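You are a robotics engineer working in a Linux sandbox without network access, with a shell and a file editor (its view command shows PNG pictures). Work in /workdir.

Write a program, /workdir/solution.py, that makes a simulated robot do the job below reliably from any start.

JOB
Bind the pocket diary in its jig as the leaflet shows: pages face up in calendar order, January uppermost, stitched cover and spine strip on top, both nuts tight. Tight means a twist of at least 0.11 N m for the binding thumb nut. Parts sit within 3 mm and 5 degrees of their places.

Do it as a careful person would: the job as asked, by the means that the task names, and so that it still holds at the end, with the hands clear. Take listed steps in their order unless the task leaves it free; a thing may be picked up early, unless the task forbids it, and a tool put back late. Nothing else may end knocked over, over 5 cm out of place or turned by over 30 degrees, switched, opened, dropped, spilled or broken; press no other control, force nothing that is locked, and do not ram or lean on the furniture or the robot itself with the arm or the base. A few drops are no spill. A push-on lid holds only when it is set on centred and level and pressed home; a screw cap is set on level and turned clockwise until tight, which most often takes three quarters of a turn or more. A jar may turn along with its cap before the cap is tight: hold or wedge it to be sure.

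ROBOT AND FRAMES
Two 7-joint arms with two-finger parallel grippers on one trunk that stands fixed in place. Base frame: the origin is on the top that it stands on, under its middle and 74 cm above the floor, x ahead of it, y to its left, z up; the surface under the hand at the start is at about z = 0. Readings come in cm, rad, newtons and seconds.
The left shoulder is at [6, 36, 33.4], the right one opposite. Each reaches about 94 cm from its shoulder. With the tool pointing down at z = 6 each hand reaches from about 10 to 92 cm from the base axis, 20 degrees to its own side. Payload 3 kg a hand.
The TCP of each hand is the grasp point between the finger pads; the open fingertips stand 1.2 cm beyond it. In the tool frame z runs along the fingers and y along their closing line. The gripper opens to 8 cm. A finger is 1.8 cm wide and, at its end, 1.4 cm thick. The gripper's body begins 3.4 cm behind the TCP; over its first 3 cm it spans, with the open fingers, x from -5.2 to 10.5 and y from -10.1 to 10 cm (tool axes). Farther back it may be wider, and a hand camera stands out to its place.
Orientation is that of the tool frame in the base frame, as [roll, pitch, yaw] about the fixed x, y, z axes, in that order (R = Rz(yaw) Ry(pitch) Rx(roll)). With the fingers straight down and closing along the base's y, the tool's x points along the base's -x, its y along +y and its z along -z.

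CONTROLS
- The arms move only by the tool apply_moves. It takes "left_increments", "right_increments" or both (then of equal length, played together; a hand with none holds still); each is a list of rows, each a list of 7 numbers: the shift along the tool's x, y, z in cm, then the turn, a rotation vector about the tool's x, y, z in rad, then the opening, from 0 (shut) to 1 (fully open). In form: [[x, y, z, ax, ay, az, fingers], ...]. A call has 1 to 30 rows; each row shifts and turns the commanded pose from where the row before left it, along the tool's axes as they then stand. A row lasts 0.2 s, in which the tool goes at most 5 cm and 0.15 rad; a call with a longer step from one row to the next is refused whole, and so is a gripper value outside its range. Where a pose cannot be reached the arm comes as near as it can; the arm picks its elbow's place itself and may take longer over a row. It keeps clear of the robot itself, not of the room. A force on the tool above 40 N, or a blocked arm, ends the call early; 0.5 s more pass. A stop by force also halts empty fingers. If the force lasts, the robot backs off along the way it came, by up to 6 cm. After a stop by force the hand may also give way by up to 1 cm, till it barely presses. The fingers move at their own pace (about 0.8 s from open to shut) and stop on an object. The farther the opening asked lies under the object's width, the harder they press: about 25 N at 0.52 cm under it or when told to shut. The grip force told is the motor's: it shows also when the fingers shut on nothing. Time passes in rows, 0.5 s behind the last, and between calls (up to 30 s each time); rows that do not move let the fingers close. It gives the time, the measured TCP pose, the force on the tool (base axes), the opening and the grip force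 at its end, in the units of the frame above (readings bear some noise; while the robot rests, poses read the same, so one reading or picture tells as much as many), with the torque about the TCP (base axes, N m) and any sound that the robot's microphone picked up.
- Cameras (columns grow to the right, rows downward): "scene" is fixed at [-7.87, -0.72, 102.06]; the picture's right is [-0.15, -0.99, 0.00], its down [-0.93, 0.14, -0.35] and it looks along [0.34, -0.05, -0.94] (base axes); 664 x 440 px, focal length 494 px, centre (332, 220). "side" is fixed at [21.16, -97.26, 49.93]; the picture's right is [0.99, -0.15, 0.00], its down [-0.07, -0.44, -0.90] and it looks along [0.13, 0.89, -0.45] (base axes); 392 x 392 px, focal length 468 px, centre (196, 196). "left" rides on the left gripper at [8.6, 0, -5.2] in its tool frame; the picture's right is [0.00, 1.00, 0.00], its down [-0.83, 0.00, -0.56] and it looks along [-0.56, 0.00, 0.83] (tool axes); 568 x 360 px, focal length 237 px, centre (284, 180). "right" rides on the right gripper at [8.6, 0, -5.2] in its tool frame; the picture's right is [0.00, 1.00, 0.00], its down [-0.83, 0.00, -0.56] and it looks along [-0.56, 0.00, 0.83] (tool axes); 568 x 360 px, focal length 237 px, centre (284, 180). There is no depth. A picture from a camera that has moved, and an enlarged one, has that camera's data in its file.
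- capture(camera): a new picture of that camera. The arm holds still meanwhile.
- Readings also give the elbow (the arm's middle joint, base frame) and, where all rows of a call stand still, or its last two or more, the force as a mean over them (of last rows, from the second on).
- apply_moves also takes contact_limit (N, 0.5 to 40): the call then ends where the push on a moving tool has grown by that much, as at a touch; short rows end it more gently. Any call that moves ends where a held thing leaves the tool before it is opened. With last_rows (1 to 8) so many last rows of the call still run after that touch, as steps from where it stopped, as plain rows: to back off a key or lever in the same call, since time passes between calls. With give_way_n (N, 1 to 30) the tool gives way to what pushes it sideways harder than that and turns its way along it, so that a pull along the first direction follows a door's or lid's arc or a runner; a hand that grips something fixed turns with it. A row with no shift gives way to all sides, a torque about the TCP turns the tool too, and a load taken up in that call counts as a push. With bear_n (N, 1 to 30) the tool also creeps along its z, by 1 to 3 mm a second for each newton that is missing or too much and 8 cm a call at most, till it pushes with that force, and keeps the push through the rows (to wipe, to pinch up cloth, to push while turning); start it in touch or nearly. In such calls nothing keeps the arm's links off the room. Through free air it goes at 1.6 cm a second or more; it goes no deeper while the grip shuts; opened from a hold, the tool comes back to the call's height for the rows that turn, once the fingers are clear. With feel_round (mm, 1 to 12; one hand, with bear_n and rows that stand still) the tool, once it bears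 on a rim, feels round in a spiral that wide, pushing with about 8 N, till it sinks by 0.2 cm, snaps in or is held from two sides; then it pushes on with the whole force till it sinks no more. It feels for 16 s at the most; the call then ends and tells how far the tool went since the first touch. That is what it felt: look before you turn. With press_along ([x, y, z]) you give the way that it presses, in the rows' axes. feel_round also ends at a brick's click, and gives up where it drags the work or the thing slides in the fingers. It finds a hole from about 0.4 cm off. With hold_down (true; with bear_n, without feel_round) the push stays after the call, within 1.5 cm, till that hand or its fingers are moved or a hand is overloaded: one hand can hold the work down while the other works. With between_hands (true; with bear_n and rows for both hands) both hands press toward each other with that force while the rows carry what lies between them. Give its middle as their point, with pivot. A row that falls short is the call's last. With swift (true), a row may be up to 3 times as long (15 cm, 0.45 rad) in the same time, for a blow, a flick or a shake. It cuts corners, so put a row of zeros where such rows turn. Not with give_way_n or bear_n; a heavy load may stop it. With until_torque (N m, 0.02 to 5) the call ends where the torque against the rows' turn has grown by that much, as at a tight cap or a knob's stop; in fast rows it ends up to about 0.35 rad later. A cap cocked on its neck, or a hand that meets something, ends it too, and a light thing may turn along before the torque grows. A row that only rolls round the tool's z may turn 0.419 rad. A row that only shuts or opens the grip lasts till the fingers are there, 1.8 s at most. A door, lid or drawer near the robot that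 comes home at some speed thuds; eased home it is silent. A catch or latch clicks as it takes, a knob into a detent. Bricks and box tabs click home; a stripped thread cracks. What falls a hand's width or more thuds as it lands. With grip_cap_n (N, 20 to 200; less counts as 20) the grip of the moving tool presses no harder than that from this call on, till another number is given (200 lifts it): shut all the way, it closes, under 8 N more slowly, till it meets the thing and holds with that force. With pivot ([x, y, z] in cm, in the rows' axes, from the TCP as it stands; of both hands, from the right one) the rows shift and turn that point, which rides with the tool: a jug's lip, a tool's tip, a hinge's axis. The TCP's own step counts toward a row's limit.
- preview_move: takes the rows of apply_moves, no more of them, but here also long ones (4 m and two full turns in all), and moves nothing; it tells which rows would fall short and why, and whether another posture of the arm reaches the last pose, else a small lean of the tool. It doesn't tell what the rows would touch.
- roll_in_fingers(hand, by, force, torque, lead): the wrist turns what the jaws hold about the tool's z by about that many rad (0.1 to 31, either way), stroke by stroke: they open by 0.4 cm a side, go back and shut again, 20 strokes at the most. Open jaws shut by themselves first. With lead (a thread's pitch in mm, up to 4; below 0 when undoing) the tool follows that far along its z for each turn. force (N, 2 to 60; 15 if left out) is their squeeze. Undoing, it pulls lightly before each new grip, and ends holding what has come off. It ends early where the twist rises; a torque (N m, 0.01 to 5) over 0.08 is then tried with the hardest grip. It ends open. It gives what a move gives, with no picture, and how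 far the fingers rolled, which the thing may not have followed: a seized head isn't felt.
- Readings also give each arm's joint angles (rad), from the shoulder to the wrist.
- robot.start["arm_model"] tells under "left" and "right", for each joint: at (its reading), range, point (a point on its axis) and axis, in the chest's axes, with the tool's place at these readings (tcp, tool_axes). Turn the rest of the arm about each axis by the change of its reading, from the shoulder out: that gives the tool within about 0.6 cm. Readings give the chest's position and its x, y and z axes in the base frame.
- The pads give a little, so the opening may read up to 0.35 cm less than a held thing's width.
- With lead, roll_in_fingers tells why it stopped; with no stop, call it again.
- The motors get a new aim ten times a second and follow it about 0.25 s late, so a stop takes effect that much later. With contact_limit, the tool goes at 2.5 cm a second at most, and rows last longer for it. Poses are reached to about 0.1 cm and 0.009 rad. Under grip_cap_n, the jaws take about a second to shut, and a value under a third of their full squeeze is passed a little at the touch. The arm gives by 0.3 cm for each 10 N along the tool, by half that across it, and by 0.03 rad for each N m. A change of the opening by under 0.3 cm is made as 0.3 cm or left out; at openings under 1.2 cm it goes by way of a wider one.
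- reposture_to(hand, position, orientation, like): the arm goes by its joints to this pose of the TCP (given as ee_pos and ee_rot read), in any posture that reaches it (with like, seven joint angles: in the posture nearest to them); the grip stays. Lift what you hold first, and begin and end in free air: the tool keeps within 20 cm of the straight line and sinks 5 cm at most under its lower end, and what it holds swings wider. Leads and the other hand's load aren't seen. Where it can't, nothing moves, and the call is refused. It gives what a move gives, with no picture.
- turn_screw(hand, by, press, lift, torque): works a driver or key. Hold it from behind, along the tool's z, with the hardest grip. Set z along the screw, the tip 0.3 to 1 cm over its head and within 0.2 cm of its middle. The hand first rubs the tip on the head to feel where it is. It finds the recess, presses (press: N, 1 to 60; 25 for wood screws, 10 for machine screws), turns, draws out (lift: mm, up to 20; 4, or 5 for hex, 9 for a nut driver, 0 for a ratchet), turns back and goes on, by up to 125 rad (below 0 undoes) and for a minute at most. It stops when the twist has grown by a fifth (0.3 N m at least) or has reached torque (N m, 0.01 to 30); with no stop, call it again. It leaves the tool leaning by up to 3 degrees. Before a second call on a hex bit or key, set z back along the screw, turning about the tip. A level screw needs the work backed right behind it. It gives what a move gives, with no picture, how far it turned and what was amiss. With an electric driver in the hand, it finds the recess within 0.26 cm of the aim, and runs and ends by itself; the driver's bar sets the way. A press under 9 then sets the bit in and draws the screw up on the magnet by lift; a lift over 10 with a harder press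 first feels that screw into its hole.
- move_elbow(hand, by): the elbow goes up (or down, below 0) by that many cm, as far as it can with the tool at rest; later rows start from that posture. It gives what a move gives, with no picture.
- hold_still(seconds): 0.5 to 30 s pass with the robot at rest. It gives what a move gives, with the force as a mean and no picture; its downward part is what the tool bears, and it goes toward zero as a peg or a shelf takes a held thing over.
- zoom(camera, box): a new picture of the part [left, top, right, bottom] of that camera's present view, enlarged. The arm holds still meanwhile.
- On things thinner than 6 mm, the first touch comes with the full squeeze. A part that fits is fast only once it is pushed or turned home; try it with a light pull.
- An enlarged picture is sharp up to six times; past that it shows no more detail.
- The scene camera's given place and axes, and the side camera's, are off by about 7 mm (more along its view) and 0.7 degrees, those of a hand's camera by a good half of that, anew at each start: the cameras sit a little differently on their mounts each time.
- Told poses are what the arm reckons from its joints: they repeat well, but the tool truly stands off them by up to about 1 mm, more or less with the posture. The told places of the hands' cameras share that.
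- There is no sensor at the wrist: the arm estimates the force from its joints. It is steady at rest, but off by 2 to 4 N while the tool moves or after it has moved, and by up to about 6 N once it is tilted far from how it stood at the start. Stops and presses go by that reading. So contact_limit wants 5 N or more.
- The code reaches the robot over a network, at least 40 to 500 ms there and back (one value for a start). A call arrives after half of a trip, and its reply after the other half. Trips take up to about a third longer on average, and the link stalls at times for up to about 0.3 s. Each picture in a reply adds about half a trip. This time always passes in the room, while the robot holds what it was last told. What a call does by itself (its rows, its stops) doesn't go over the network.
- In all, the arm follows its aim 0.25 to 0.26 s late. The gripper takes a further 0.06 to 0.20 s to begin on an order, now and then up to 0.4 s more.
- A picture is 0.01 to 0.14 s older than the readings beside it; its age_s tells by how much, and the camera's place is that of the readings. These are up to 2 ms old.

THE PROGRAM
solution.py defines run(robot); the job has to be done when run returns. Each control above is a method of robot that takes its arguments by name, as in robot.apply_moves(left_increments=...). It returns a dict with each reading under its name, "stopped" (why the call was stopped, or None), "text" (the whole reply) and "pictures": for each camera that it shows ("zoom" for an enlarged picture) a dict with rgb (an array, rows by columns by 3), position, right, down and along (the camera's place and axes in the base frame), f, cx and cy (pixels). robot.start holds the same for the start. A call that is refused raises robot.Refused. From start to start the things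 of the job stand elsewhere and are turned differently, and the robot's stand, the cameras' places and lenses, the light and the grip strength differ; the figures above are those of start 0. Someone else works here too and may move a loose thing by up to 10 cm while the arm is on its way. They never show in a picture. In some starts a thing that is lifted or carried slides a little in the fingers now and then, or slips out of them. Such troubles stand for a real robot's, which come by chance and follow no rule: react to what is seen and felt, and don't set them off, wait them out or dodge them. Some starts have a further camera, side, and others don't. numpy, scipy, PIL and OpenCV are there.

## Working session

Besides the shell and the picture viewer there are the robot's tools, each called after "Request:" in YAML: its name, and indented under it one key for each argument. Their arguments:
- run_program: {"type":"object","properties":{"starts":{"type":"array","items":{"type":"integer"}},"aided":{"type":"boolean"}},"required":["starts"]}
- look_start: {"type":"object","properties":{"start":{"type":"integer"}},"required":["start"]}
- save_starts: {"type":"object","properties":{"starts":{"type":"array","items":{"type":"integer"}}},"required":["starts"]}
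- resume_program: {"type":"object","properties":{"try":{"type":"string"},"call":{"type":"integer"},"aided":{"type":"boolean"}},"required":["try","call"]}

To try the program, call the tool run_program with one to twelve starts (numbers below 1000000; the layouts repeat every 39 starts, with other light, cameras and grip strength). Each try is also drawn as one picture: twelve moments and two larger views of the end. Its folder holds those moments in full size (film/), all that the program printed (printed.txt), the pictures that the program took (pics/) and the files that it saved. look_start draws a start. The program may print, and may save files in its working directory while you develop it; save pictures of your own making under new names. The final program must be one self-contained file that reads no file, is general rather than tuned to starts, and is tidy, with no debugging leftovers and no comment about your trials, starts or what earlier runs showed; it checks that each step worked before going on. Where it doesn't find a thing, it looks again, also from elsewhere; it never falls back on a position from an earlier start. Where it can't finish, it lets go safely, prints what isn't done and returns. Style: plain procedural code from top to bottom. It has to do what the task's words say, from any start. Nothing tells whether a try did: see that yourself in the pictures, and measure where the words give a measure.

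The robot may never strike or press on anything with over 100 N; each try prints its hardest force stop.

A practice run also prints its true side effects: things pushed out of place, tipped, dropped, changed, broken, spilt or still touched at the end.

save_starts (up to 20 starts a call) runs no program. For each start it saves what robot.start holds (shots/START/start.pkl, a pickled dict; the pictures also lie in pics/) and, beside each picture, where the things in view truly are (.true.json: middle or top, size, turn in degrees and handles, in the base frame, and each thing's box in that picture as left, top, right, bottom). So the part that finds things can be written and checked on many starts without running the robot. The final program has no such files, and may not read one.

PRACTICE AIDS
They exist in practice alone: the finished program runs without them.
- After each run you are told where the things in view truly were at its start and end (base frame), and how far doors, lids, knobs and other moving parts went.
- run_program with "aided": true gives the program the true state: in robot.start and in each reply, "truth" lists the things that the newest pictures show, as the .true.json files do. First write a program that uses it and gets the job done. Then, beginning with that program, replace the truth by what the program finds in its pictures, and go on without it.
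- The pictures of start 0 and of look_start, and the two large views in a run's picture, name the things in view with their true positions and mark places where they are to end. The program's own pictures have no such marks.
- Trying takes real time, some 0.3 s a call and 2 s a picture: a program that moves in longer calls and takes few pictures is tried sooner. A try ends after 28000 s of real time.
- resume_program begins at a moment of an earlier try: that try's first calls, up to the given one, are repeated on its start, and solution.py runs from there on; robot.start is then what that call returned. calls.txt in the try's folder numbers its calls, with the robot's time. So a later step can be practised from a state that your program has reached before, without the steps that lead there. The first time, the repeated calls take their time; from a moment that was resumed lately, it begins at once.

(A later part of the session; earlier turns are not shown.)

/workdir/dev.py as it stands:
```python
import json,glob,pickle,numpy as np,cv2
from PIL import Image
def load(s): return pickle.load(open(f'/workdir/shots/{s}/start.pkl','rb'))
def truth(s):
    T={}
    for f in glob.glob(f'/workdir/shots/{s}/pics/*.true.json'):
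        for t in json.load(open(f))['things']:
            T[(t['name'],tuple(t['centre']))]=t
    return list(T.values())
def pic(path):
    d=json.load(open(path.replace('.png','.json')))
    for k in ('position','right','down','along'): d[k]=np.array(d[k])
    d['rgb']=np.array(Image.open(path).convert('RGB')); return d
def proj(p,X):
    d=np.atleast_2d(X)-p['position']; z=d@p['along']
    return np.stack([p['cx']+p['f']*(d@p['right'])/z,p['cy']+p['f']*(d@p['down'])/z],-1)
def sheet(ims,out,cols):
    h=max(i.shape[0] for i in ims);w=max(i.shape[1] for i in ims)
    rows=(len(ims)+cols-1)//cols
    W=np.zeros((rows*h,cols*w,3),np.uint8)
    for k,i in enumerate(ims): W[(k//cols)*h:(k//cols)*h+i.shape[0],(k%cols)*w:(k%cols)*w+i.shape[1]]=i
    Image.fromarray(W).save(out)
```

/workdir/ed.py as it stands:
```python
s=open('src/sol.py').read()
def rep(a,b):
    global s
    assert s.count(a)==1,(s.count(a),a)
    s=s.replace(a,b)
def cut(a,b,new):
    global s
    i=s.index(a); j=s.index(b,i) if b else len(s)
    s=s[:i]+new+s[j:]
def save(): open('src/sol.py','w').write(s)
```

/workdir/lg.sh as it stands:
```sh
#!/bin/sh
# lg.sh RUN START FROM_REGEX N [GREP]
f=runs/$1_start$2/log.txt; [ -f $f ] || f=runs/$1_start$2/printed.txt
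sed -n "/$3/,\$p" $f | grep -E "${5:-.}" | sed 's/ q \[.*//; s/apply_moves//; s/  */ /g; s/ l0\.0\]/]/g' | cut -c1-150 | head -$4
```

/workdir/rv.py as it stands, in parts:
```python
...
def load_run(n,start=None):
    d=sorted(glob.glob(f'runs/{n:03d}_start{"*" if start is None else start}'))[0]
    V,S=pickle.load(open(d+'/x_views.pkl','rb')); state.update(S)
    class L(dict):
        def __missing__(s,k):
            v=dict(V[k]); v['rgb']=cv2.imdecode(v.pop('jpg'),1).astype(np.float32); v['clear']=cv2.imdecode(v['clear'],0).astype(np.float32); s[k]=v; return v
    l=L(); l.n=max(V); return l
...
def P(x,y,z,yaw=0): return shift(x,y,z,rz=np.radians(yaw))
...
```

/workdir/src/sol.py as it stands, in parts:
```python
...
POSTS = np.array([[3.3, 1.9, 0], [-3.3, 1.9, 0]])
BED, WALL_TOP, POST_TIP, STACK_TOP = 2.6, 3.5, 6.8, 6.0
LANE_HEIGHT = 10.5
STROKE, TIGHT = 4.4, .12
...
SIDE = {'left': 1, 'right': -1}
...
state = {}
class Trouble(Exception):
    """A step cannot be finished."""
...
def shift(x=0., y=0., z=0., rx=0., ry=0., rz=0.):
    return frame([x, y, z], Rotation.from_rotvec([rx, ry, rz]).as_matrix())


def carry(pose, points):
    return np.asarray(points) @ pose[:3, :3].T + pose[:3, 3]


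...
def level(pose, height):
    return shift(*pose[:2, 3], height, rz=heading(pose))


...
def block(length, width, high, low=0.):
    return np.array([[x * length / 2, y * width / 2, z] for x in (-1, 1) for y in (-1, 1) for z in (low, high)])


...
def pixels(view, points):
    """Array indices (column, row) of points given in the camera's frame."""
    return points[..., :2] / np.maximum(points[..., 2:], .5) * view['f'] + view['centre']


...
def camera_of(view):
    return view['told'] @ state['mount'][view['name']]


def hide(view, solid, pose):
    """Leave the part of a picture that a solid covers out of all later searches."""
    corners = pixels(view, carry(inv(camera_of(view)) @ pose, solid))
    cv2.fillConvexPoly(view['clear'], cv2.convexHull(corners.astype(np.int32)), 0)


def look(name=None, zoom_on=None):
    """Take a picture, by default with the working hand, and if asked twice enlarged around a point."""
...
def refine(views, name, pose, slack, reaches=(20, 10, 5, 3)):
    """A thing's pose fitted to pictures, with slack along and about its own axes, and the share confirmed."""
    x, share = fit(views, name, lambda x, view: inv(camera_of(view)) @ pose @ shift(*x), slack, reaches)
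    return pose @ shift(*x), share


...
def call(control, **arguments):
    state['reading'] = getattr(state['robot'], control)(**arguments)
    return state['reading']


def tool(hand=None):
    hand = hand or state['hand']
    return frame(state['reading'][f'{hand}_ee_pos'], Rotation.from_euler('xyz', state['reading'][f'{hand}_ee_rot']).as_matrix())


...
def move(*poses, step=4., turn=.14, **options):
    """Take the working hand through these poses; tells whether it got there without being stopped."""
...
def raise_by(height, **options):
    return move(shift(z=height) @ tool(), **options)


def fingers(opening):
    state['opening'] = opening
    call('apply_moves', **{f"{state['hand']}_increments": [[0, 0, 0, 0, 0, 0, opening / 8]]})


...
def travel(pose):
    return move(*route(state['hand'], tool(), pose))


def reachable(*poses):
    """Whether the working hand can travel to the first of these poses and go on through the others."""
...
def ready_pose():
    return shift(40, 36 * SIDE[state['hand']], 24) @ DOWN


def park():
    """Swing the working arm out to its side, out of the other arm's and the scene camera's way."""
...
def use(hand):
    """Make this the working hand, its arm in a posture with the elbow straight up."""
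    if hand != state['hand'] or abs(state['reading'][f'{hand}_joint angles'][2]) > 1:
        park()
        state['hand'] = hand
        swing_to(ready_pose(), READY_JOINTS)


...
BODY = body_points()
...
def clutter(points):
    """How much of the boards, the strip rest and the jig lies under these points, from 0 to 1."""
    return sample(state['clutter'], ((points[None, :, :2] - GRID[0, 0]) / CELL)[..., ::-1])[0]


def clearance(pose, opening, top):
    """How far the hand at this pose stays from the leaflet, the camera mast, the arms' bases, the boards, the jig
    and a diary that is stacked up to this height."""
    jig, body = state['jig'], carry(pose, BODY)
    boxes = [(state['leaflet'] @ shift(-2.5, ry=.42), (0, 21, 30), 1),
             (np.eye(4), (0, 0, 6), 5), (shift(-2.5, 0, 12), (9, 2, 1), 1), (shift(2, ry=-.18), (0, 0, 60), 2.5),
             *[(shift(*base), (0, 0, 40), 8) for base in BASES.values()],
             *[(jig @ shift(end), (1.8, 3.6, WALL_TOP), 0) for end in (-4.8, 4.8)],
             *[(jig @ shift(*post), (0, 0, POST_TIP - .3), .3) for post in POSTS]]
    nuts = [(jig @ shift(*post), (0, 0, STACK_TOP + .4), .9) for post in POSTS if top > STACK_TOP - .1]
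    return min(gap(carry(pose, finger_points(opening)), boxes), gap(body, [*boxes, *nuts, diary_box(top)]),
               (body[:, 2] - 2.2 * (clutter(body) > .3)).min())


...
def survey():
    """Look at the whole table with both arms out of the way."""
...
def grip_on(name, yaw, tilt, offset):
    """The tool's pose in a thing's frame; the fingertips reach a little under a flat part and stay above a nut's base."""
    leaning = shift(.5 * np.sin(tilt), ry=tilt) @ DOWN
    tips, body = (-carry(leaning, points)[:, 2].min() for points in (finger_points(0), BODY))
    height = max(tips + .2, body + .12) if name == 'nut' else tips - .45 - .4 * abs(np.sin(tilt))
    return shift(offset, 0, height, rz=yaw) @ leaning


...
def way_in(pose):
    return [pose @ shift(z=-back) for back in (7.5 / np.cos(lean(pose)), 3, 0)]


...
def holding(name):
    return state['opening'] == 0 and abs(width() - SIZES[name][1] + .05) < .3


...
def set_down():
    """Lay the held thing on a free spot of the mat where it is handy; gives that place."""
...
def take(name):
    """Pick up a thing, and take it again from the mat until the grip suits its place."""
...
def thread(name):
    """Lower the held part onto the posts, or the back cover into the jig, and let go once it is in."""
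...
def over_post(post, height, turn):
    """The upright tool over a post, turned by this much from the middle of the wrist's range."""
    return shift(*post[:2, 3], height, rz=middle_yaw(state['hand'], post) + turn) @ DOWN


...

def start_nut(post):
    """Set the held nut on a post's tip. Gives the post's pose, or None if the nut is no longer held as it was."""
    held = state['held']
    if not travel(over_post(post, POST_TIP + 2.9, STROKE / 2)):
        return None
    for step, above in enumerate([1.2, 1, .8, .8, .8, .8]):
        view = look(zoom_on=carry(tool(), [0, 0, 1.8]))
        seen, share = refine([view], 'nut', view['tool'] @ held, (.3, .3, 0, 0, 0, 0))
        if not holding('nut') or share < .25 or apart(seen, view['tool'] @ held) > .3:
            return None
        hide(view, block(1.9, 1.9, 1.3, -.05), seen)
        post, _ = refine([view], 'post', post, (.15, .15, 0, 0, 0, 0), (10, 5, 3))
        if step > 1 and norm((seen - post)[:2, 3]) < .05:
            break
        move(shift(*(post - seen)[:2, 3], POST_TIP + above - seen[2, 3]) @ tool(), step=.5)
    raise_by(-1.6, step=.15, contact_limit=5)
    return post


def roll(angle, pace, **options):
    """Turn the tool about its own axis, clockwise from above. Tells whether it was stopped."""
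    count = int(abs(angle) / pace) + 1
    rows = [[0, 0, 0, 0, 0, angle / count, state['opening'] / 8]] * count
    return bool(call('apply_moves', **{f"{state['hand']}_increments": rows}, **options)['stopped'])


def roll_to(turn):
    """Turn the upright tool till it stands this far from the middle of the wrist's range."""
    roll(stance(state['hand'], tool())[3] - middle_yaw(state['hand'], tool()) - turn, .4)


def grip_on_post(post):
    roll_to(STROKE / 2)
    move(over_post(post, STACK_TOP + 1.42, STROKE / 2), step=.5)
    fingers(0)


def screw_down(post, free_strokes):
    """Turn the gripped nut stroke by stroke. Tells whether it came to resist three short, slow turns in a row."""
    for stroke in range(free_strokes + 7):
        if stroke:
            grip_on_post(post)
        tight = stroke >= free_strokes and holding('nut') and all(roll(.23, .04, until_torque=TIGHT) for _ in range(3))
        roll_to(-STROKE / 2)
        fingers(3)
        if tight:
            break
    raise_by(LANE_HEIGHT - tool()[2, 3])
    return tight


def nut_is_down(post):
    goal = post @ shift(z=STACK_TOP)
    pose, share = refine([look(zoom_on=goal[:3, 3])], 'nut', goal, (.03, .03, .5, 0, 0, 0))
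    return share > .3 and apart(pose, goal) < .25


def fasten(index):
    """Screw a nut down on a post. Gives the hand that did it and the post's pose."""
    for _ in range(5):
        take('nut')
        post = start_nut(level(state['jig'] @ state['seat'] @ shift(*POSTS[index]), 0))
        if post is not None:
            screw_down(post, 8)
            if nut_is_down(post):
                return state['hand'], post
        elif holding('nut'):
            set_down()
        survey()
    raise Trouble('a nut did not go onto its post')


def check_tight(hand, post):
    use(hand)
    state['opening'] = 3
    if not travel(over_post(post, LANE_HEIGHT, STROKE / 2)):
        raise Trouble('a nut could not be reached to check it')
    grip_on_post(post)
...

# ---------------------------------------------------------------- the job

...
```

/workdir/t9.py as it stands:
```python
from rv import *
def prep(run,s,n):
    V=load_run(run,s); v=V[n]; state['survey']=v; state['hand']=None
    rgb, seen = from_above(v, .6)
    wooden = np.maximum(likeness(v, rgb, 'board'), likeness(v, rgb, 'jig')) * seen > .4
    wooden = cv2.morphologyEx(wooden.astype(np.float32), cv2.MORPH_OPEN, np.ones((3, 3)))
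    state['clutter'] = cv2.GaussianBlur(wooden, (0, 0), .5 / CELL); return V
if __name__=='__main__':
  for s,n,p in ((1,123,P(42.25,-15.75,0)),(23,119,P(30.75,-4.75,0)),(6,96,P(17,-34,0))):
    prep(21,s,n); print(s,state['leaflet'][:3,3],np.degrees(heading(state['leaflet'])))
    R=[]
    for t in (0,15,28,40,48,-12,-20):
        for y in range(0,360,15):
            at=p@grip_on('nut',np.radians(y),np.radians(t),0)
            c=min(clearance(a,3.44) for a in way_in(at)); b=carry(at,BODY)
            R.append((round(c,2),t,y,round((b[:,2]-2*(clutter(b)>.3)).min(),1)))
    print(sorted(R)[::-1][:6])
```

```bash
cd /workdir && cat > edit4.py <<'E'
exec(open('ed.py').read())
rep("shift(40, 36 * SIDE[state['hand']], 24)","shift(40, 36 * SIDE[state['hand']], 20)")
rep("(np.eye(4), (0, 0, 6), 5), (shift(-2.5, 0, 12), (9, 2, 1), 1),","(np.eye(4), (0, 0, 4), 5), (shift(-2, 0, 10.2), (9.3, 2.3, 1.2), .3),")
cut("def start_nut(","def roll(",'''def start_nut(post):
    """Feel the held nut onto a post's thread. Gives the post's pose, or None if the nut has slid or does not enter."""
    base = state['held'][:3, 3] * [1, 0, 1]
    if not travel(over_post(post, POST_TIP + 3, STROKE / 2)):
        return None
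    view = look(zoom_on=carry(tool(), [0, 0, 1.8]))
    seen, share = refine([view], 'nut', view['tool'] @ state['held'], (.3, .3, 0, 0, 0, 0))
    if not holding('nut') or share < .2 or norm(seen[:3, 3] - carry(view['tool'], base)) > .4:
        return None
    hide(view, block(1.9, 1.9, 1.3, -.05), seen)
    post, _ = refine([view], 'post', post, (.1, .1, 0, 0, 0, 0), (10, 5, 3))
    for _ in range(2):
        for above in (.7, .35):
            move(shift(*carry(post, [0, 0, POST_TIP + above]) - carry(tool(), base)) @ tool(), step=.5)
        if not holding('nut'):
            return None
        reply = call('apply_moves', **{f"{state['hand']}_increments": [[0] * 7] * 3}, bear_n=5, feel_round=5)
        depth = POST_TIP - carry(tool(), base)[2]
        if (0 if 'it sank' in reply['text'] else .15) < depth < .65:
            return post
    raise_by(LANE_HEIGHT - tool()[2, 3])
    return None


''')
cut("def screw_down(","# ---------------------------------------------------------------- the job",'''def screw_down(post, free_strokes):
    """Turn the gripped nut stroke by stroke till it resists three short, slow turns in a row, then let go.
    Tells whether it is 'tight', 'loose' or 'gone'."""
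    result = 'loose'
    for stroke in range(free_strokes + 7):
        if stroke:
            grip_on_post(post)
        if not holding('nut'):
            result = 'gone'
        elif stroke >= free_strokes and all(roll(.23, .04, until_torque=TIGHT) for _ in range(3)):
            result = 'tight'
        roll_to(-STROKE / 2)
        fingers(3)
        if result != 'loose':
            break
    raise_by(LANE_HEIGHT - tool()[2, 3])
    return result


def nut_is_down(post):
    goal = post @ shift(z=STACK_TOP)
    pose, share = refine([look(zoom_on=goal[:3, 3])], 'nut', goal, (.1, .1, .5, 0, 0, 0))
    return share > .25 and abs(pose[2, 3] - STACK_TOP) < .3


def fasten(index):
    """Screw a nut down on a post. Gives the hand that did it and the post's pose."""
    for _ in range(6):
        take('nut')
        post = start_nut(level(state['jig'] @ state['seat'] @ shift(*POSTS[index]), 0))
        if post is not None and screw_down(post, 8) != 'gone':
            return state['hand'], post
        if holding('nut'):
            set_down()
        survey()
    raise Trouble('a nut did not go onto its post')


def check_tight(hand, post):
    use(hand)
    state['opening'] = 3
    if not travel(over_post(post, LANE_HEIGHT, STROKE / 2)):
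        raise Trouble('a nut could not be reached to check it')
    grip_on_post(post)
    if screw_down(post, 0) != 'tight' or not nut_is_down(post):
        raise Trouble('a nut is not known to be down and tight')


''')
save()
E
python3 edit4.py; cat > exp/t5.py <<'E'

def run(robot):
    state.update(robot=robot, reading=robot.start, hand=None, load=None, opening=3.4, mat={}, seat=np.eye(4), top=BED, mount=dict.fromkeys(['scene', *SIDE], np.eye(4)))
    for hand in SIDE:
        state['hand'] = hand
        park()
    survey()
    state['jig'] = shift(31.6, -5); state['leaflet'] = shift(54, -7)
    use('right')
    for t in (0, 28, 40, 48, 54, 58, -28):
        row = ''
        for y in range(0, 360, 30):
            way = way_in(shift(8.4, -1.6) @ grip_on('nut', np.radians(y), np.radians(t), 0))
            row += f" {y}:{'Y' if reachable(*way) else '-'}{min(clearance(w, 3.4, 6) for w in way):.1f}"
        print(t, row)
E
cat src/sol.py exp/t5.py > solution.py
```

```text
(no output)
```

Request:
run_program:
  starts: [30]
  aided: true

```text
start 30: the program ran to its end; ended at 50 s after 90 calls; force stops 0; side effects: none; picture: runs/032_start30/film.png
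truly, at the start (base frame, cm): back cover middle [30.6, 10.9, 4.1], turned -74.0 degrees; purple page block middle [23.6, -28.0, 2.2], turned -88.0 degrees; orange page block middle [14.8, 15.7, 2.2], turned -74.0 degrees; blue page block middle [37.1, -18.5, 2.2], turned -88.0 degrees; yellow page block middle [17.3, 7.1, 2.2], turned -74.0 degrees; green page block middle [37.4, -27.5, 2.2], turned -88.0 degrees; pink page block middle [28.1, 19.6, 2.2], turned -74.0 degrees; stitched front cover middle [23.3, -19.0, 2.2], turned -88.0 degrees; spine strip middle [39.7, -40.2, 1.8], turned -87.0 degrees; binding thumb nut middle [8.4, -1.6, 0.6], turned 51.0 degrees; binding thumb nut middle [50.7, -24.2, 0.6], turned -59.0 degrees; leaflet middle [63.8, -7.5, 13.3], turned -89.0 degrees; strip rest middle [34.8, -40.4, 0.8], turned -87.0 degrees; cotton reel middle [67.6, -55.0, 2.8], turned -90.0 degrees; gathering board middle [30.3, -23.3, 1.0], turned -88.0 degrees; cotton reel middle [62.6, -62.0, 2.8], turned -90.0 degrees
truly, at the end (base frame, cm): back cover middle [30.6, 10.9, 4.1], turned -74.0 degrees; purple page block middle [23.6, -28.0, 2.2], turned -88.0 degrees; orange page block middle [14.8, 15.7, 2.2], turned -74.0 degrees; blue page block middle [37.1, -18.5, 2.2], turned -88.0 degrees; yellow page block middle [17.3, 7.1, 2.2], turned -74.0 degrees; green page block middle [37.4, -27.5, 2.2], turned -88.0 degrees; pink page block middle [28.1, 19.6, 2.2], turned -74.0 degrees; stitched front cover middle [23.3, -19.0, 2.2], turned -88.0 degrees; spine strip middle [39.7, -40.2, 1.8], turned -87.0 degrees; binding thumb nut middle [8.4, -1.6, 0.6], turned 51.0 degrees; binding thumb nut middle [50.7, -24.2, 0.6], turned -59.0 degrees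; strip rest middle [34.8, -40.4, 0.8], turned -87.0 degrees; gathering board middle [30.3, -23.3, 1.0], turned -88.0 degrees; cotton reel middle [67.6, -55.0, 2.8], turned -90.0 degrees; leaflet middle [63.8, -7.5, 13.3], turned -89.0 degrees; cotton reel middle [62.6, -62.0, 2.8], turned -90.0 degrees
0  0:--2.9 30:Y-1.5 60:--3.9 90:--4.1 120:--1.8 150:--1.5 180:--1.2 210:Y-2.1 240:--3.9 270:--4.1 300:--1.3 330:--3.0
28  0:Y-0.8 30:Y-0.3 60:--1.7 90:--4.3 120:--3.4 150:--3.9 180:--3.6 210:--3.3 240:--4.8 270:--2.7 300:--0.3 330:Y-1.1
40  0:Y-0.3 30:Y-0.3 60:--0.9 90:--4.0 120:--4.0 150:--4.4 180:--4.6 210:--4.6 240:--4.6 270:--2.0 300:Y-0.3 330:Y-0.3
48  0:Y-1.3 30:Y-1.3 60:Y-1.3 90:--4.1 120:--4.0 150:--4.7 180:--4.9 210:--4.6 240:--4.9 270:--6.1 300:--0.3 330:Y-0.3
54  0:Y-2.1 30:Y-2.1 60:Y-2.1 90:--6.4 120:--4.2 150:--4.6 180:--4.9 210:--4.7 240:--4.7 270:--6.5 300:--0.3 330:Y-0.2
58  0:Y-2.1 30:Y-2.1 60:Y-2.1 90:--7.1 120:--4.0 150:--4.7 180:--4.8 210:--4.6 240:--4.5 270:--7.4 300:--0.0 330:Y-0.0
-28  0:--4.9 30:--3.2 60:--4.8 90:--2.7 120:Y-0.3 150:Y-0.3 180:Y-0.3 210:Y-1.0 240:--1.7 270:--4.3 300:--3.4 330:--4.6
```

```bash
cd /workdir && cat > t14.py <<'E'
from t9 import *
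prep(28,30,97)
for p in (P(8.25,-1.25,0),P(8.4,-1.6,0)):
  R=[]
  for t in (40,48,54,58,-20,-28):
    for y in range(0,360,5):
        at=p@grip_on('nut',np.radians(y),np.radians(t),0)
        R.append((round(float(min(clearance(a,3.44,6) for a in way_in(at))),2),t,y))
  print(sorted(R)[::-1][:10])
at=p@grip_on('nut',np.radians(330),np.radians(54),0)
for a in way_in(at):
    b=carry(a,BODY); d=norm((abs(b-[-2,0,10.2])-(9.3,2.3,1.2)).clip(0),axis=1); print(BODY[d.argmin()],b[d.argmin()],d.min(),(b[:, 2] - 2.2 * (clutter(b) > .3)).min())
E
python3 t14.py; python3 - <<'E'
import glob
from dev import *
ims=[]
for s in range(40):
    f=f'/workdir/shots/{s}/pics/000_side.png'
    import os
    if not os.path.exists(f): continue
    p=pic(f); st=load(s)
    for h in ('right','left'):
        c=np.array(st[h+'_ee_pos']); d=c-p['position']; 
        u=proj(p,c+[-2,0,5])[0]
        if abs(d[0])<.25*abs(d[1]) and np.linalg.norm(d)<85 and 70<u[0]<320 and 70<u[1]<320 and len(ims)<2:
            x0,y0=int(u[0])-70,int(u[1])-70;k=4
            im=cv2.resize(p['rgb'][y0:y0+140,x0:x0+140],None,fx=k,fy=k,interpolation=cv2.INTER_CUBIC)
            for x,z in [(0,0),(5,-5),(7,-4.2),(10.5,-5),(11,-6),(10,-8),(8.6,-5.2),(-5.2,-4.6)]:
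                w=(proj(p,c+[-x,0,-z])[0]-[x0,y0])*k; cv2.circle(im,(int(w[0]),int(w[1])),3,(255,0,0),-1)
            ims.append(im); print(s,h,d)
sheet(ims,'/workdir/view/a.png',2)
E
```

```text
[(-0.0, 58, 350), (-0.0, 58, 345), (-0.0, 58, 340), (-0.0, 58, 335), (-0.0, 58, 330), (-0.0, 58, 325), (-0.0, 58, 320), (-0.08, 58, 315), (-0.17, 58, 310), (-0.19, 54, 350)]
[(0.12, 58, 315), (0.12, 58, 310), (0.09, 58, 305), (-0.0, 58, 350), (-0.0, 58, 345), (-0.0, 58, 340), (-0.0, 58, 335), (-0.0, 58, 330), (-0.0, 58, 325), (-0.0, 58, 320)]
[ 7.  -1.  -4.2] [16.57  -7.471 17.265] 12.127225110996017 5.430381387484069
[ 7.  -1.  -4.2] [ 9.732 -3.523 11.529] 2.72508590358958 1.5772492236103544
[ 7.  -1.  -4.2] [ 7.63  -2.31   9.765] 0.3298494607586279 -0.18610653326706528Traceback (most recent call last):
  File "<stdin>", line 18, in <module>
  File "/workdir/dev.py", line 18, in sheet
    h=max(i.shape[0] for i in ims);w=max(i.shape[1] for i in ims)
ValueError: max() iterable argument is empty
```

View /workdir/view/a.png

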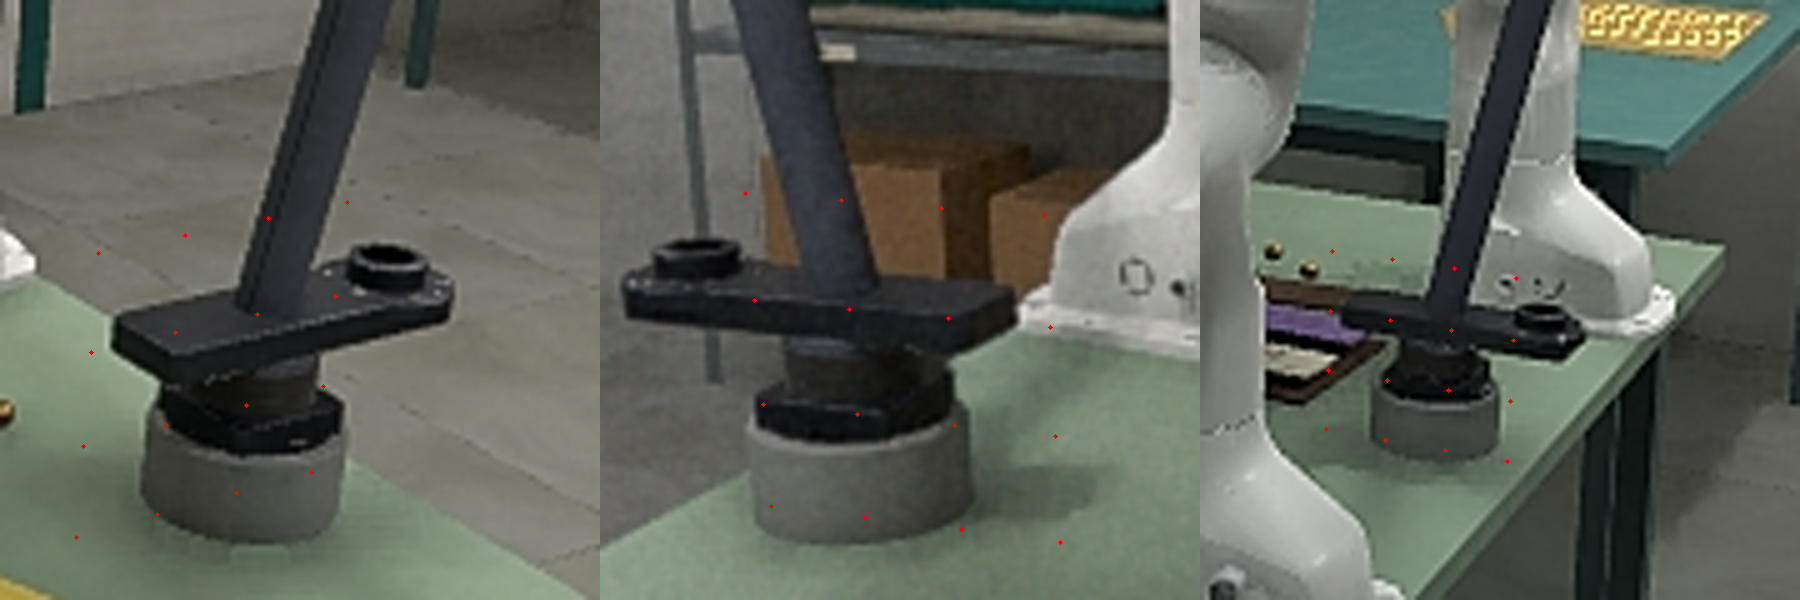

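```bash
cd /workdir && cat > t15.py <<'E'
from rv import *
ims=[]
for s,ns in ((7,(108,109,110,111,112,113,116,117)),(19,(122,123,125,126,109,110,112,113))):
    V=load_run(28,s)
    for n in ns:
        v=V[n]; T=[t for t in v['truth'] if 'nut' in t['name']]
        t=min(T,key=lambda t:norm(np.array(t['centre'])-v['tool'][:3,3]))
        u=pixels(v,carry(inv(camera_of(v)),t['centre'])); 
        c=cv2.getRectSubPix(v['rgb'],(60,60),(float(u[0]),float(u[1]))).astype(np.uint8); c=cv2.resize(c,None,fx=3,fy=3,interpolation=cv2.INTER_CUBIC)
        cv2.putText(c,f"{n} {t['tilt']}",(2,14),0,.5,(255,255,0),1); ims.append(c)
print(t)
sheet(ims,'view/a.png',8)
E
python3 t15.py
```

```text
{'name': 'binding thumb nut', 'centre': [45.9, -26.0, 0.6], 'size': [1.8, 1.8, 1.2], 'yaw': 165.0, 'tilt': 0, 'foot_top_z': [0.0, 1.3]}
```

View /workdir/view/a.png

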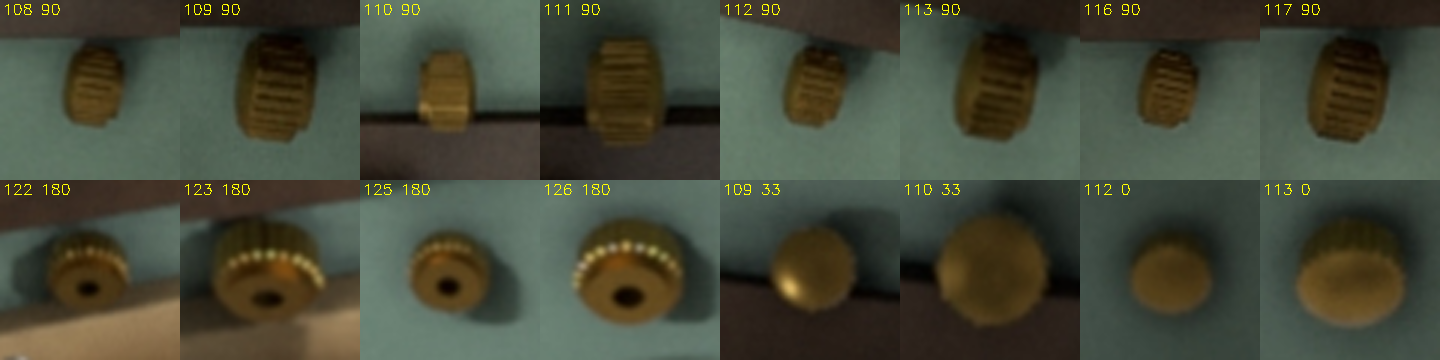

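```bash
cd /workdir; cat > st.sh <<'E'
#!/bin/sh
# st.sh RUN : one line of counts a start
for d in runs/$1_start*; do f=$d/log.txt; [ -f $f ] || f=$d/printed.txt
echo "${d#*_} left=$(grep -c 'left the tool' $f) pickNone=$(grep -c '= pick None' $f) picks=$(grep -c '= pick \[' $f) grips=$(grep -c ' grip ' $f) setdown=$(grep -c '= set_down' $f) unseated=$(grep -c 'is_seated False' $f) missed=$(grep -c 'close_on False' $f) nostart=$(grep -c 'start_nut None' $f) gone=$(grep -c 'screw_down gone' $f) loose=$(grep -c 'screw_down loose' $f) reach=$(grep -c 'out of reach' $f) surveys=$(grep -c '= survey' $f) | $(tail -2 $d/printed.txt | grep -v '^real' | tail -1 | cut -c1-70)"; done
E
chmod +x st.sh; ./st.sh 028 | grep -v "picks=0"; for s in 14 28 29 38 30; do echo == $s; ./lg.sh 028 $s "stack back" 900 "stack [a-z]|set_down \[|pick None|left the|close_on False|is_seated False|fasten|move_nuts| grip " | sed 's/previews.*//; s/^[0-9]*s c[0-9]* //; s/page block//; s/\. /,/g' | grep -v "^= \(stack\|fasten\|move\)" | tr '\n' ' ' | tr -s ' ' | cut -c1-1100; echo; done
```

```text
start14 left=0 pickNone=0 picks=13 grips=14 setdown=2 unseated=0 missed=0 nostart=0 gone=0 loose=0 reach=0 surveys=4 | Not finished: no hand reaches the nut.
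start19 left=0 pickNone=0 picks=17 grips=21 setdown=3 unseated=0 missed=4 nostart=0 gone=0 loose=0 reach=0 surveys=6 | Not finished: no hand reaches the nut.
start28 left=0 pickNone=0 picks=14 grips=19 setdown=3 unseated=0 missed=0 nostart=1 gone=0 loose=0 reach=0 surveys=9 | Not finished: no hand reaches the nut.
start29 left=0 pickNone=0 picks=15 grips=16 setdown=4 unseated=0 missed=0 nostart=0 gone=0 loose=0 reach=0 surveys=3 | The diary is bound and both nuts are tight.
start30 left=0 pickNone=0 picks=9 grips=9 setdown=0 unseated=0 missed=0 nostart=0 gone=0 loose=0 reach=1 surveys=2 | Not finished: no hand reaches the nut.
start37 left=0 pickNone=0 picks=12 grips=12 setdown=1 unseated=0 missed=0 nostart=0 gone=0 loose=0 reach=0 surveys=2 | The diary is bound and both nuts are tight.
start38 left=0 pickNone=0 picks=14 grips=17 setdown=2 unseated=0 missed=0 nostart=0 gone=0 loose=0 reach=0 surveys=3 | Not finished: a nut is not known to be tight.
start7 left=0 pickNone=1 picks=12 grips=17 setdown=1 unseated=0 missed=5 nostart=0 gone=0 loose=0 reach=0 surveys=5 | Not finished: no hand reaches the nut.
== 14
stack back cover grip right [0,0.] (0, True) move_nuts_clear stack purple grip left [0,0.] (0, True) stack orange grip right [-22,40.] (2, False) = set_down [38.00 24.00 0.00 y-15.6] grip right [0,0.] (0, True) stack blue grip right [0,0.] (0, True) stack yellow grip right [0,0.] (0, True) stack green grip right [0,0.] (0, True) stack pink grip right [0,0.] (0, True) stack front cover grip left [0,0.] (0, True) stack spine strip grip left [0,0.] (0, True) fasten 0 grip left [255,-28.] (0, False) grip left [285,0.] (0, True) grip left [255,-28.] (0, False) = set_down [36.00 10.00 0.00 y0.3] grip left [0,0.] (0, True) fasten 1 

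== 28
stack back cover grip left [0,0.] (0, True) move_nuts_clear grip right [ 0,-12.] (0, False) = set_down [48.00 -32.00 0.00 y-0.1] stack purple grip right [ 0,40.] (0, True) stack orange grip left [0,0.] (0, True) stack blue grip right [ 0,15.] (0, True) stack yellow grip left [0,0.] (0, True) stack green grip right [ 0,15.] (0, True) grip right [ 0,15.] (0, True) stack pink grip left [0,0.] (0, True) stack front cover grip left [180,-12.] (0, True) grip left [180,0.] (0, True) stack spine strip grip right [ 0,15.] (0, True) fasten 0 grip left [0,0.] (0, True) grip right [315,40.] (0, False) = set_down [44.00 6.00 0.00 y0.1] grip left [0,0.] (0, True) grip left [15,0.] (0, True) grip left [345,0.] (0, True) = set_down [46.00 -24.00 0.00 y32.0] grip left [330,0.] (0, True) fasten 1 grip left [330,0.] (0, True) 

== 29
stack back cover grip left [0,0.] (0, True) move_nuts_clear stack purple grip right [ 0,28.] (0, True) stack orange grip left [0,0.] (0, True) stack blue grip right [ 0,15.] (0, True) stack yellow grip left [0,0.] (0, True) stack green grip right [ 0,15.] (0, True) stack pink grip left [0,0.] (0, True) stack front cover grip right [ 0,40.] (0, True) stack spine strip grip right [ 0,15.] (0, True) = set_down [50.00 4.00 0.00 y0.2] grip left [0,0.] (0, True) grip left [0,0.] (0, True) fasten 0 grip right [30,0.] (0, False) = set_down [38.00 -14.00 0.00 y-0.4] grip left [15,0.] (0, True) = set_down [44.00 -14.00 0.00 y0.4] grip left [0,0.] (0, True) fasten 1 grip right [315,40.] (0, False) = set_down [18.00 8.00 0.00 y0.3] grip left [0,0.] (0, True) 

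== 38
stack back cover grip left [0,0.] (0, True) move_nuts_clear grip left [0,0.] (0, True) = set_down [42.00 0.00 0.00 y0.1] stack purple grip left [0,0.] (0, True) stack orange grip right [180,0.] (0, True) stack blue grip right [0,0.] (0, True) stack yellow grip right [0,0.] (0, True) stack green grip right [0,0.] (0, True) stack pink grip right [0,0.] (0, True) stack front cover grip left [0,0.] (0, True) stack spine strip grip left [0,0.] (0, True) fasten 0 grip left [330,0.] (0, True) grip left [15,0.] (0, True) grip left [330,0.] (0, True) grip left [15,0.] (0, True) grip left [330,0.] (0, True) fasten 1 grip left [270,-12.] (0, False) = set_down [50.00 26.00 0.00 y-0.6] grip left [300,0.] (0, True) 

== 30
stack back cover grip left [0,0.] (0, True) move_nuts_clear stack purple grip left [0,0.] (1.5, True) stack orange grip right [0,0.] (0, True) stack blue grip right [0,0.] (0, True) stack yellow grip right [0,0.] (1.5, True) stack green grip right [0,0.] (0, True) stack pink grip right [0,0.] (0, True) stack front cover grip left [0,0.] (0, True) stack spine strip grip right [0,0.] (0, True) fasten 0 
```

```bash
cd /workdir && ./lg.sh 028 38 "fasten 0" 16 "spot|grip|share|refine" | cut -c1-125 | sed 's/previews.*//'; echo; ./lg.sh 028 29 "thread spine" 40 "spine|!" | cut -c1-125 | awk 'NR<4 || /!/ || NR%6==0' | head -14;  ./lg.sh 028 29 "fasten 0" 60 "= pick|fingers 0|set_down|!" | cut -c1-125 | head -9
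```

```text
496s c340 spot v129 nut [41.75 0.00 0.00 y0.0] T[41.8, -0.1] z0.0 y95 l0
507s c342 grip left [330. 0.] (0, True) 
511s c344 spot v130 nut [42.25 -5.00 0.00 y0.0] T[42.1, -4.9] z0.0 y182 l0
511s c344 refine (v130) nut ([42.19 -4.86 -0.00 y0.0],1.00) d [-0.06 0.14 -0. ] T[42.1, -4.9] z0.0 y182 l0
511s c344 refine (v130) nut ([42.19 -4.86 -0.00 y0.0],1.00) d [-0. 0. -0.] T[42.1, -4.9] z0.0 y182 l0
511s c344 refine (v130) nut ([42.18 -4.86 -0.00 y0.0],1.00) d [-0. 0. -0.] T[42.1, -4.9] z0.0 y182 l0
511s c344 share 1.00
511s c345 grip left [15. 0.] (0, True) 
519s c347 spot v131 nut [42.00 0.00 -0.00 y0.0] T[41.8, -0.1] z0.0 y95 l0
519s c347 refine (v131) nut ([41.83 0.01 -0.00 y0.1],1.00) d [-0.17 0.01 -0. ] T[41.8, -0.1] z0.0 y95 l0
519s c347 refine (v131) nut ([41.82 0.01 -0.00 y0.1],1.00) d [-0.01 -0. -0. ] T[41.8, -0.1] z0.0 y95 l0
519s c347 refine (v131) nut ([41.82 0.01 -0.00 y0.1],1.00) d [-0. -0. -0.] T[41.8, -0.1] z0.0 y95 l0
519s c347 share 1.00
519s c348 grip left [330. 0.] (0, True) 
527s c350 spot v132 nut [42.25 -5.00 -0.00 y0.0] T[42.1, -4.9] z0.0 y182 l0
527s c350 refine (v132) nut ([42.20 -4.87 -0.00 y0.2],1.00) d [-0.05 0.13 -0. ] T[42.1, -4.9] z0.0 y182 l0

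406s c287 thread spine strip
409s c289 refine (v100) spine ([31.47 -23.22 9.46 y0.1 l0.2],0.96) d [-0.1 -0.05 -0.02] T[31.6, -23.2] z9.4 y0 l0
411s c291 refine (v101) spine ([31.44 -23.13 8.02 y0.1 l0.3],0.99) d [-0.01 0.03 0.04] T[31.6, -23.2] z8.0 y0 l0
414s c297 refine (v104) spine ([31.47 -23.15 6.37 y0.2 l0.3],1.00) d [ 0.02 -0.03 0. ] T[31.6, -23.2] z6.3 y0 l0
422s c309 refine (v110) spine ([31.43 -23.12 8.67 y-0.3 l0.3],0.99) d [ 0. 0.01 -0.01] T[31.6, -23.1] z8.6 y-1 l0
429s c321 refine (v116) spine ([31.45 -23.20 7.93 y-0.0 l0.4],0.98) d [0.04 0.01 0.01] T[31.6, -23.2] z7.9 y0 l0
436s c333 refine (v122) spine ([31.55 -23.15 7.51 y-0.0 l0.3],1.00) d [-0.01 -0.02 0. ] T[31.7, -23.2] z7.4 y0 l1
443s c345 refine (v128) spine ([31.36 -23.16 7.20 y0.0 l0.5],1.00) d [0.02 0.03 0. ] T[31.5, -23.2] z7.1 y0 l1
451s c353 ! stopped in row 9 (right hand): touch; the commande [50.23, 3.93, 1.41] F [1.7, 0.0, 0.7] w 1.4 q 
466s c359 pick spine strip [49.75 2.50 1.60 y0.0]
534s c398 fingers 0 -> 1.73 [25.55 -60.93 1.95 y30.2 l0.5]
536s c401 = pick [25.62 -60.82 0.54 y0.0]
536s c401 set_down
547s c405 ! stopped in row 10 (right hand): touch; the command [37.82, -14.2, 1.33] F [2.0, 2.2, 0.6] w 1.73 q 
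553s c408 = set_down [38.00 -14.00 0.00 y-0.4]
579s c418 fingers 0 -> 1.69 [38.10 -14.09 1.44 y14.8 l0.2]
581s c421 = pick [37.91 -14.20 -0.00 y-0.1]
581s c421 set_down
584s c425 ! stopped in row 10 (left hand): touch; the commande [44.18, -13.96, 1.45] F [0.4, -0.8, 1.5] w 1.69 q 
```

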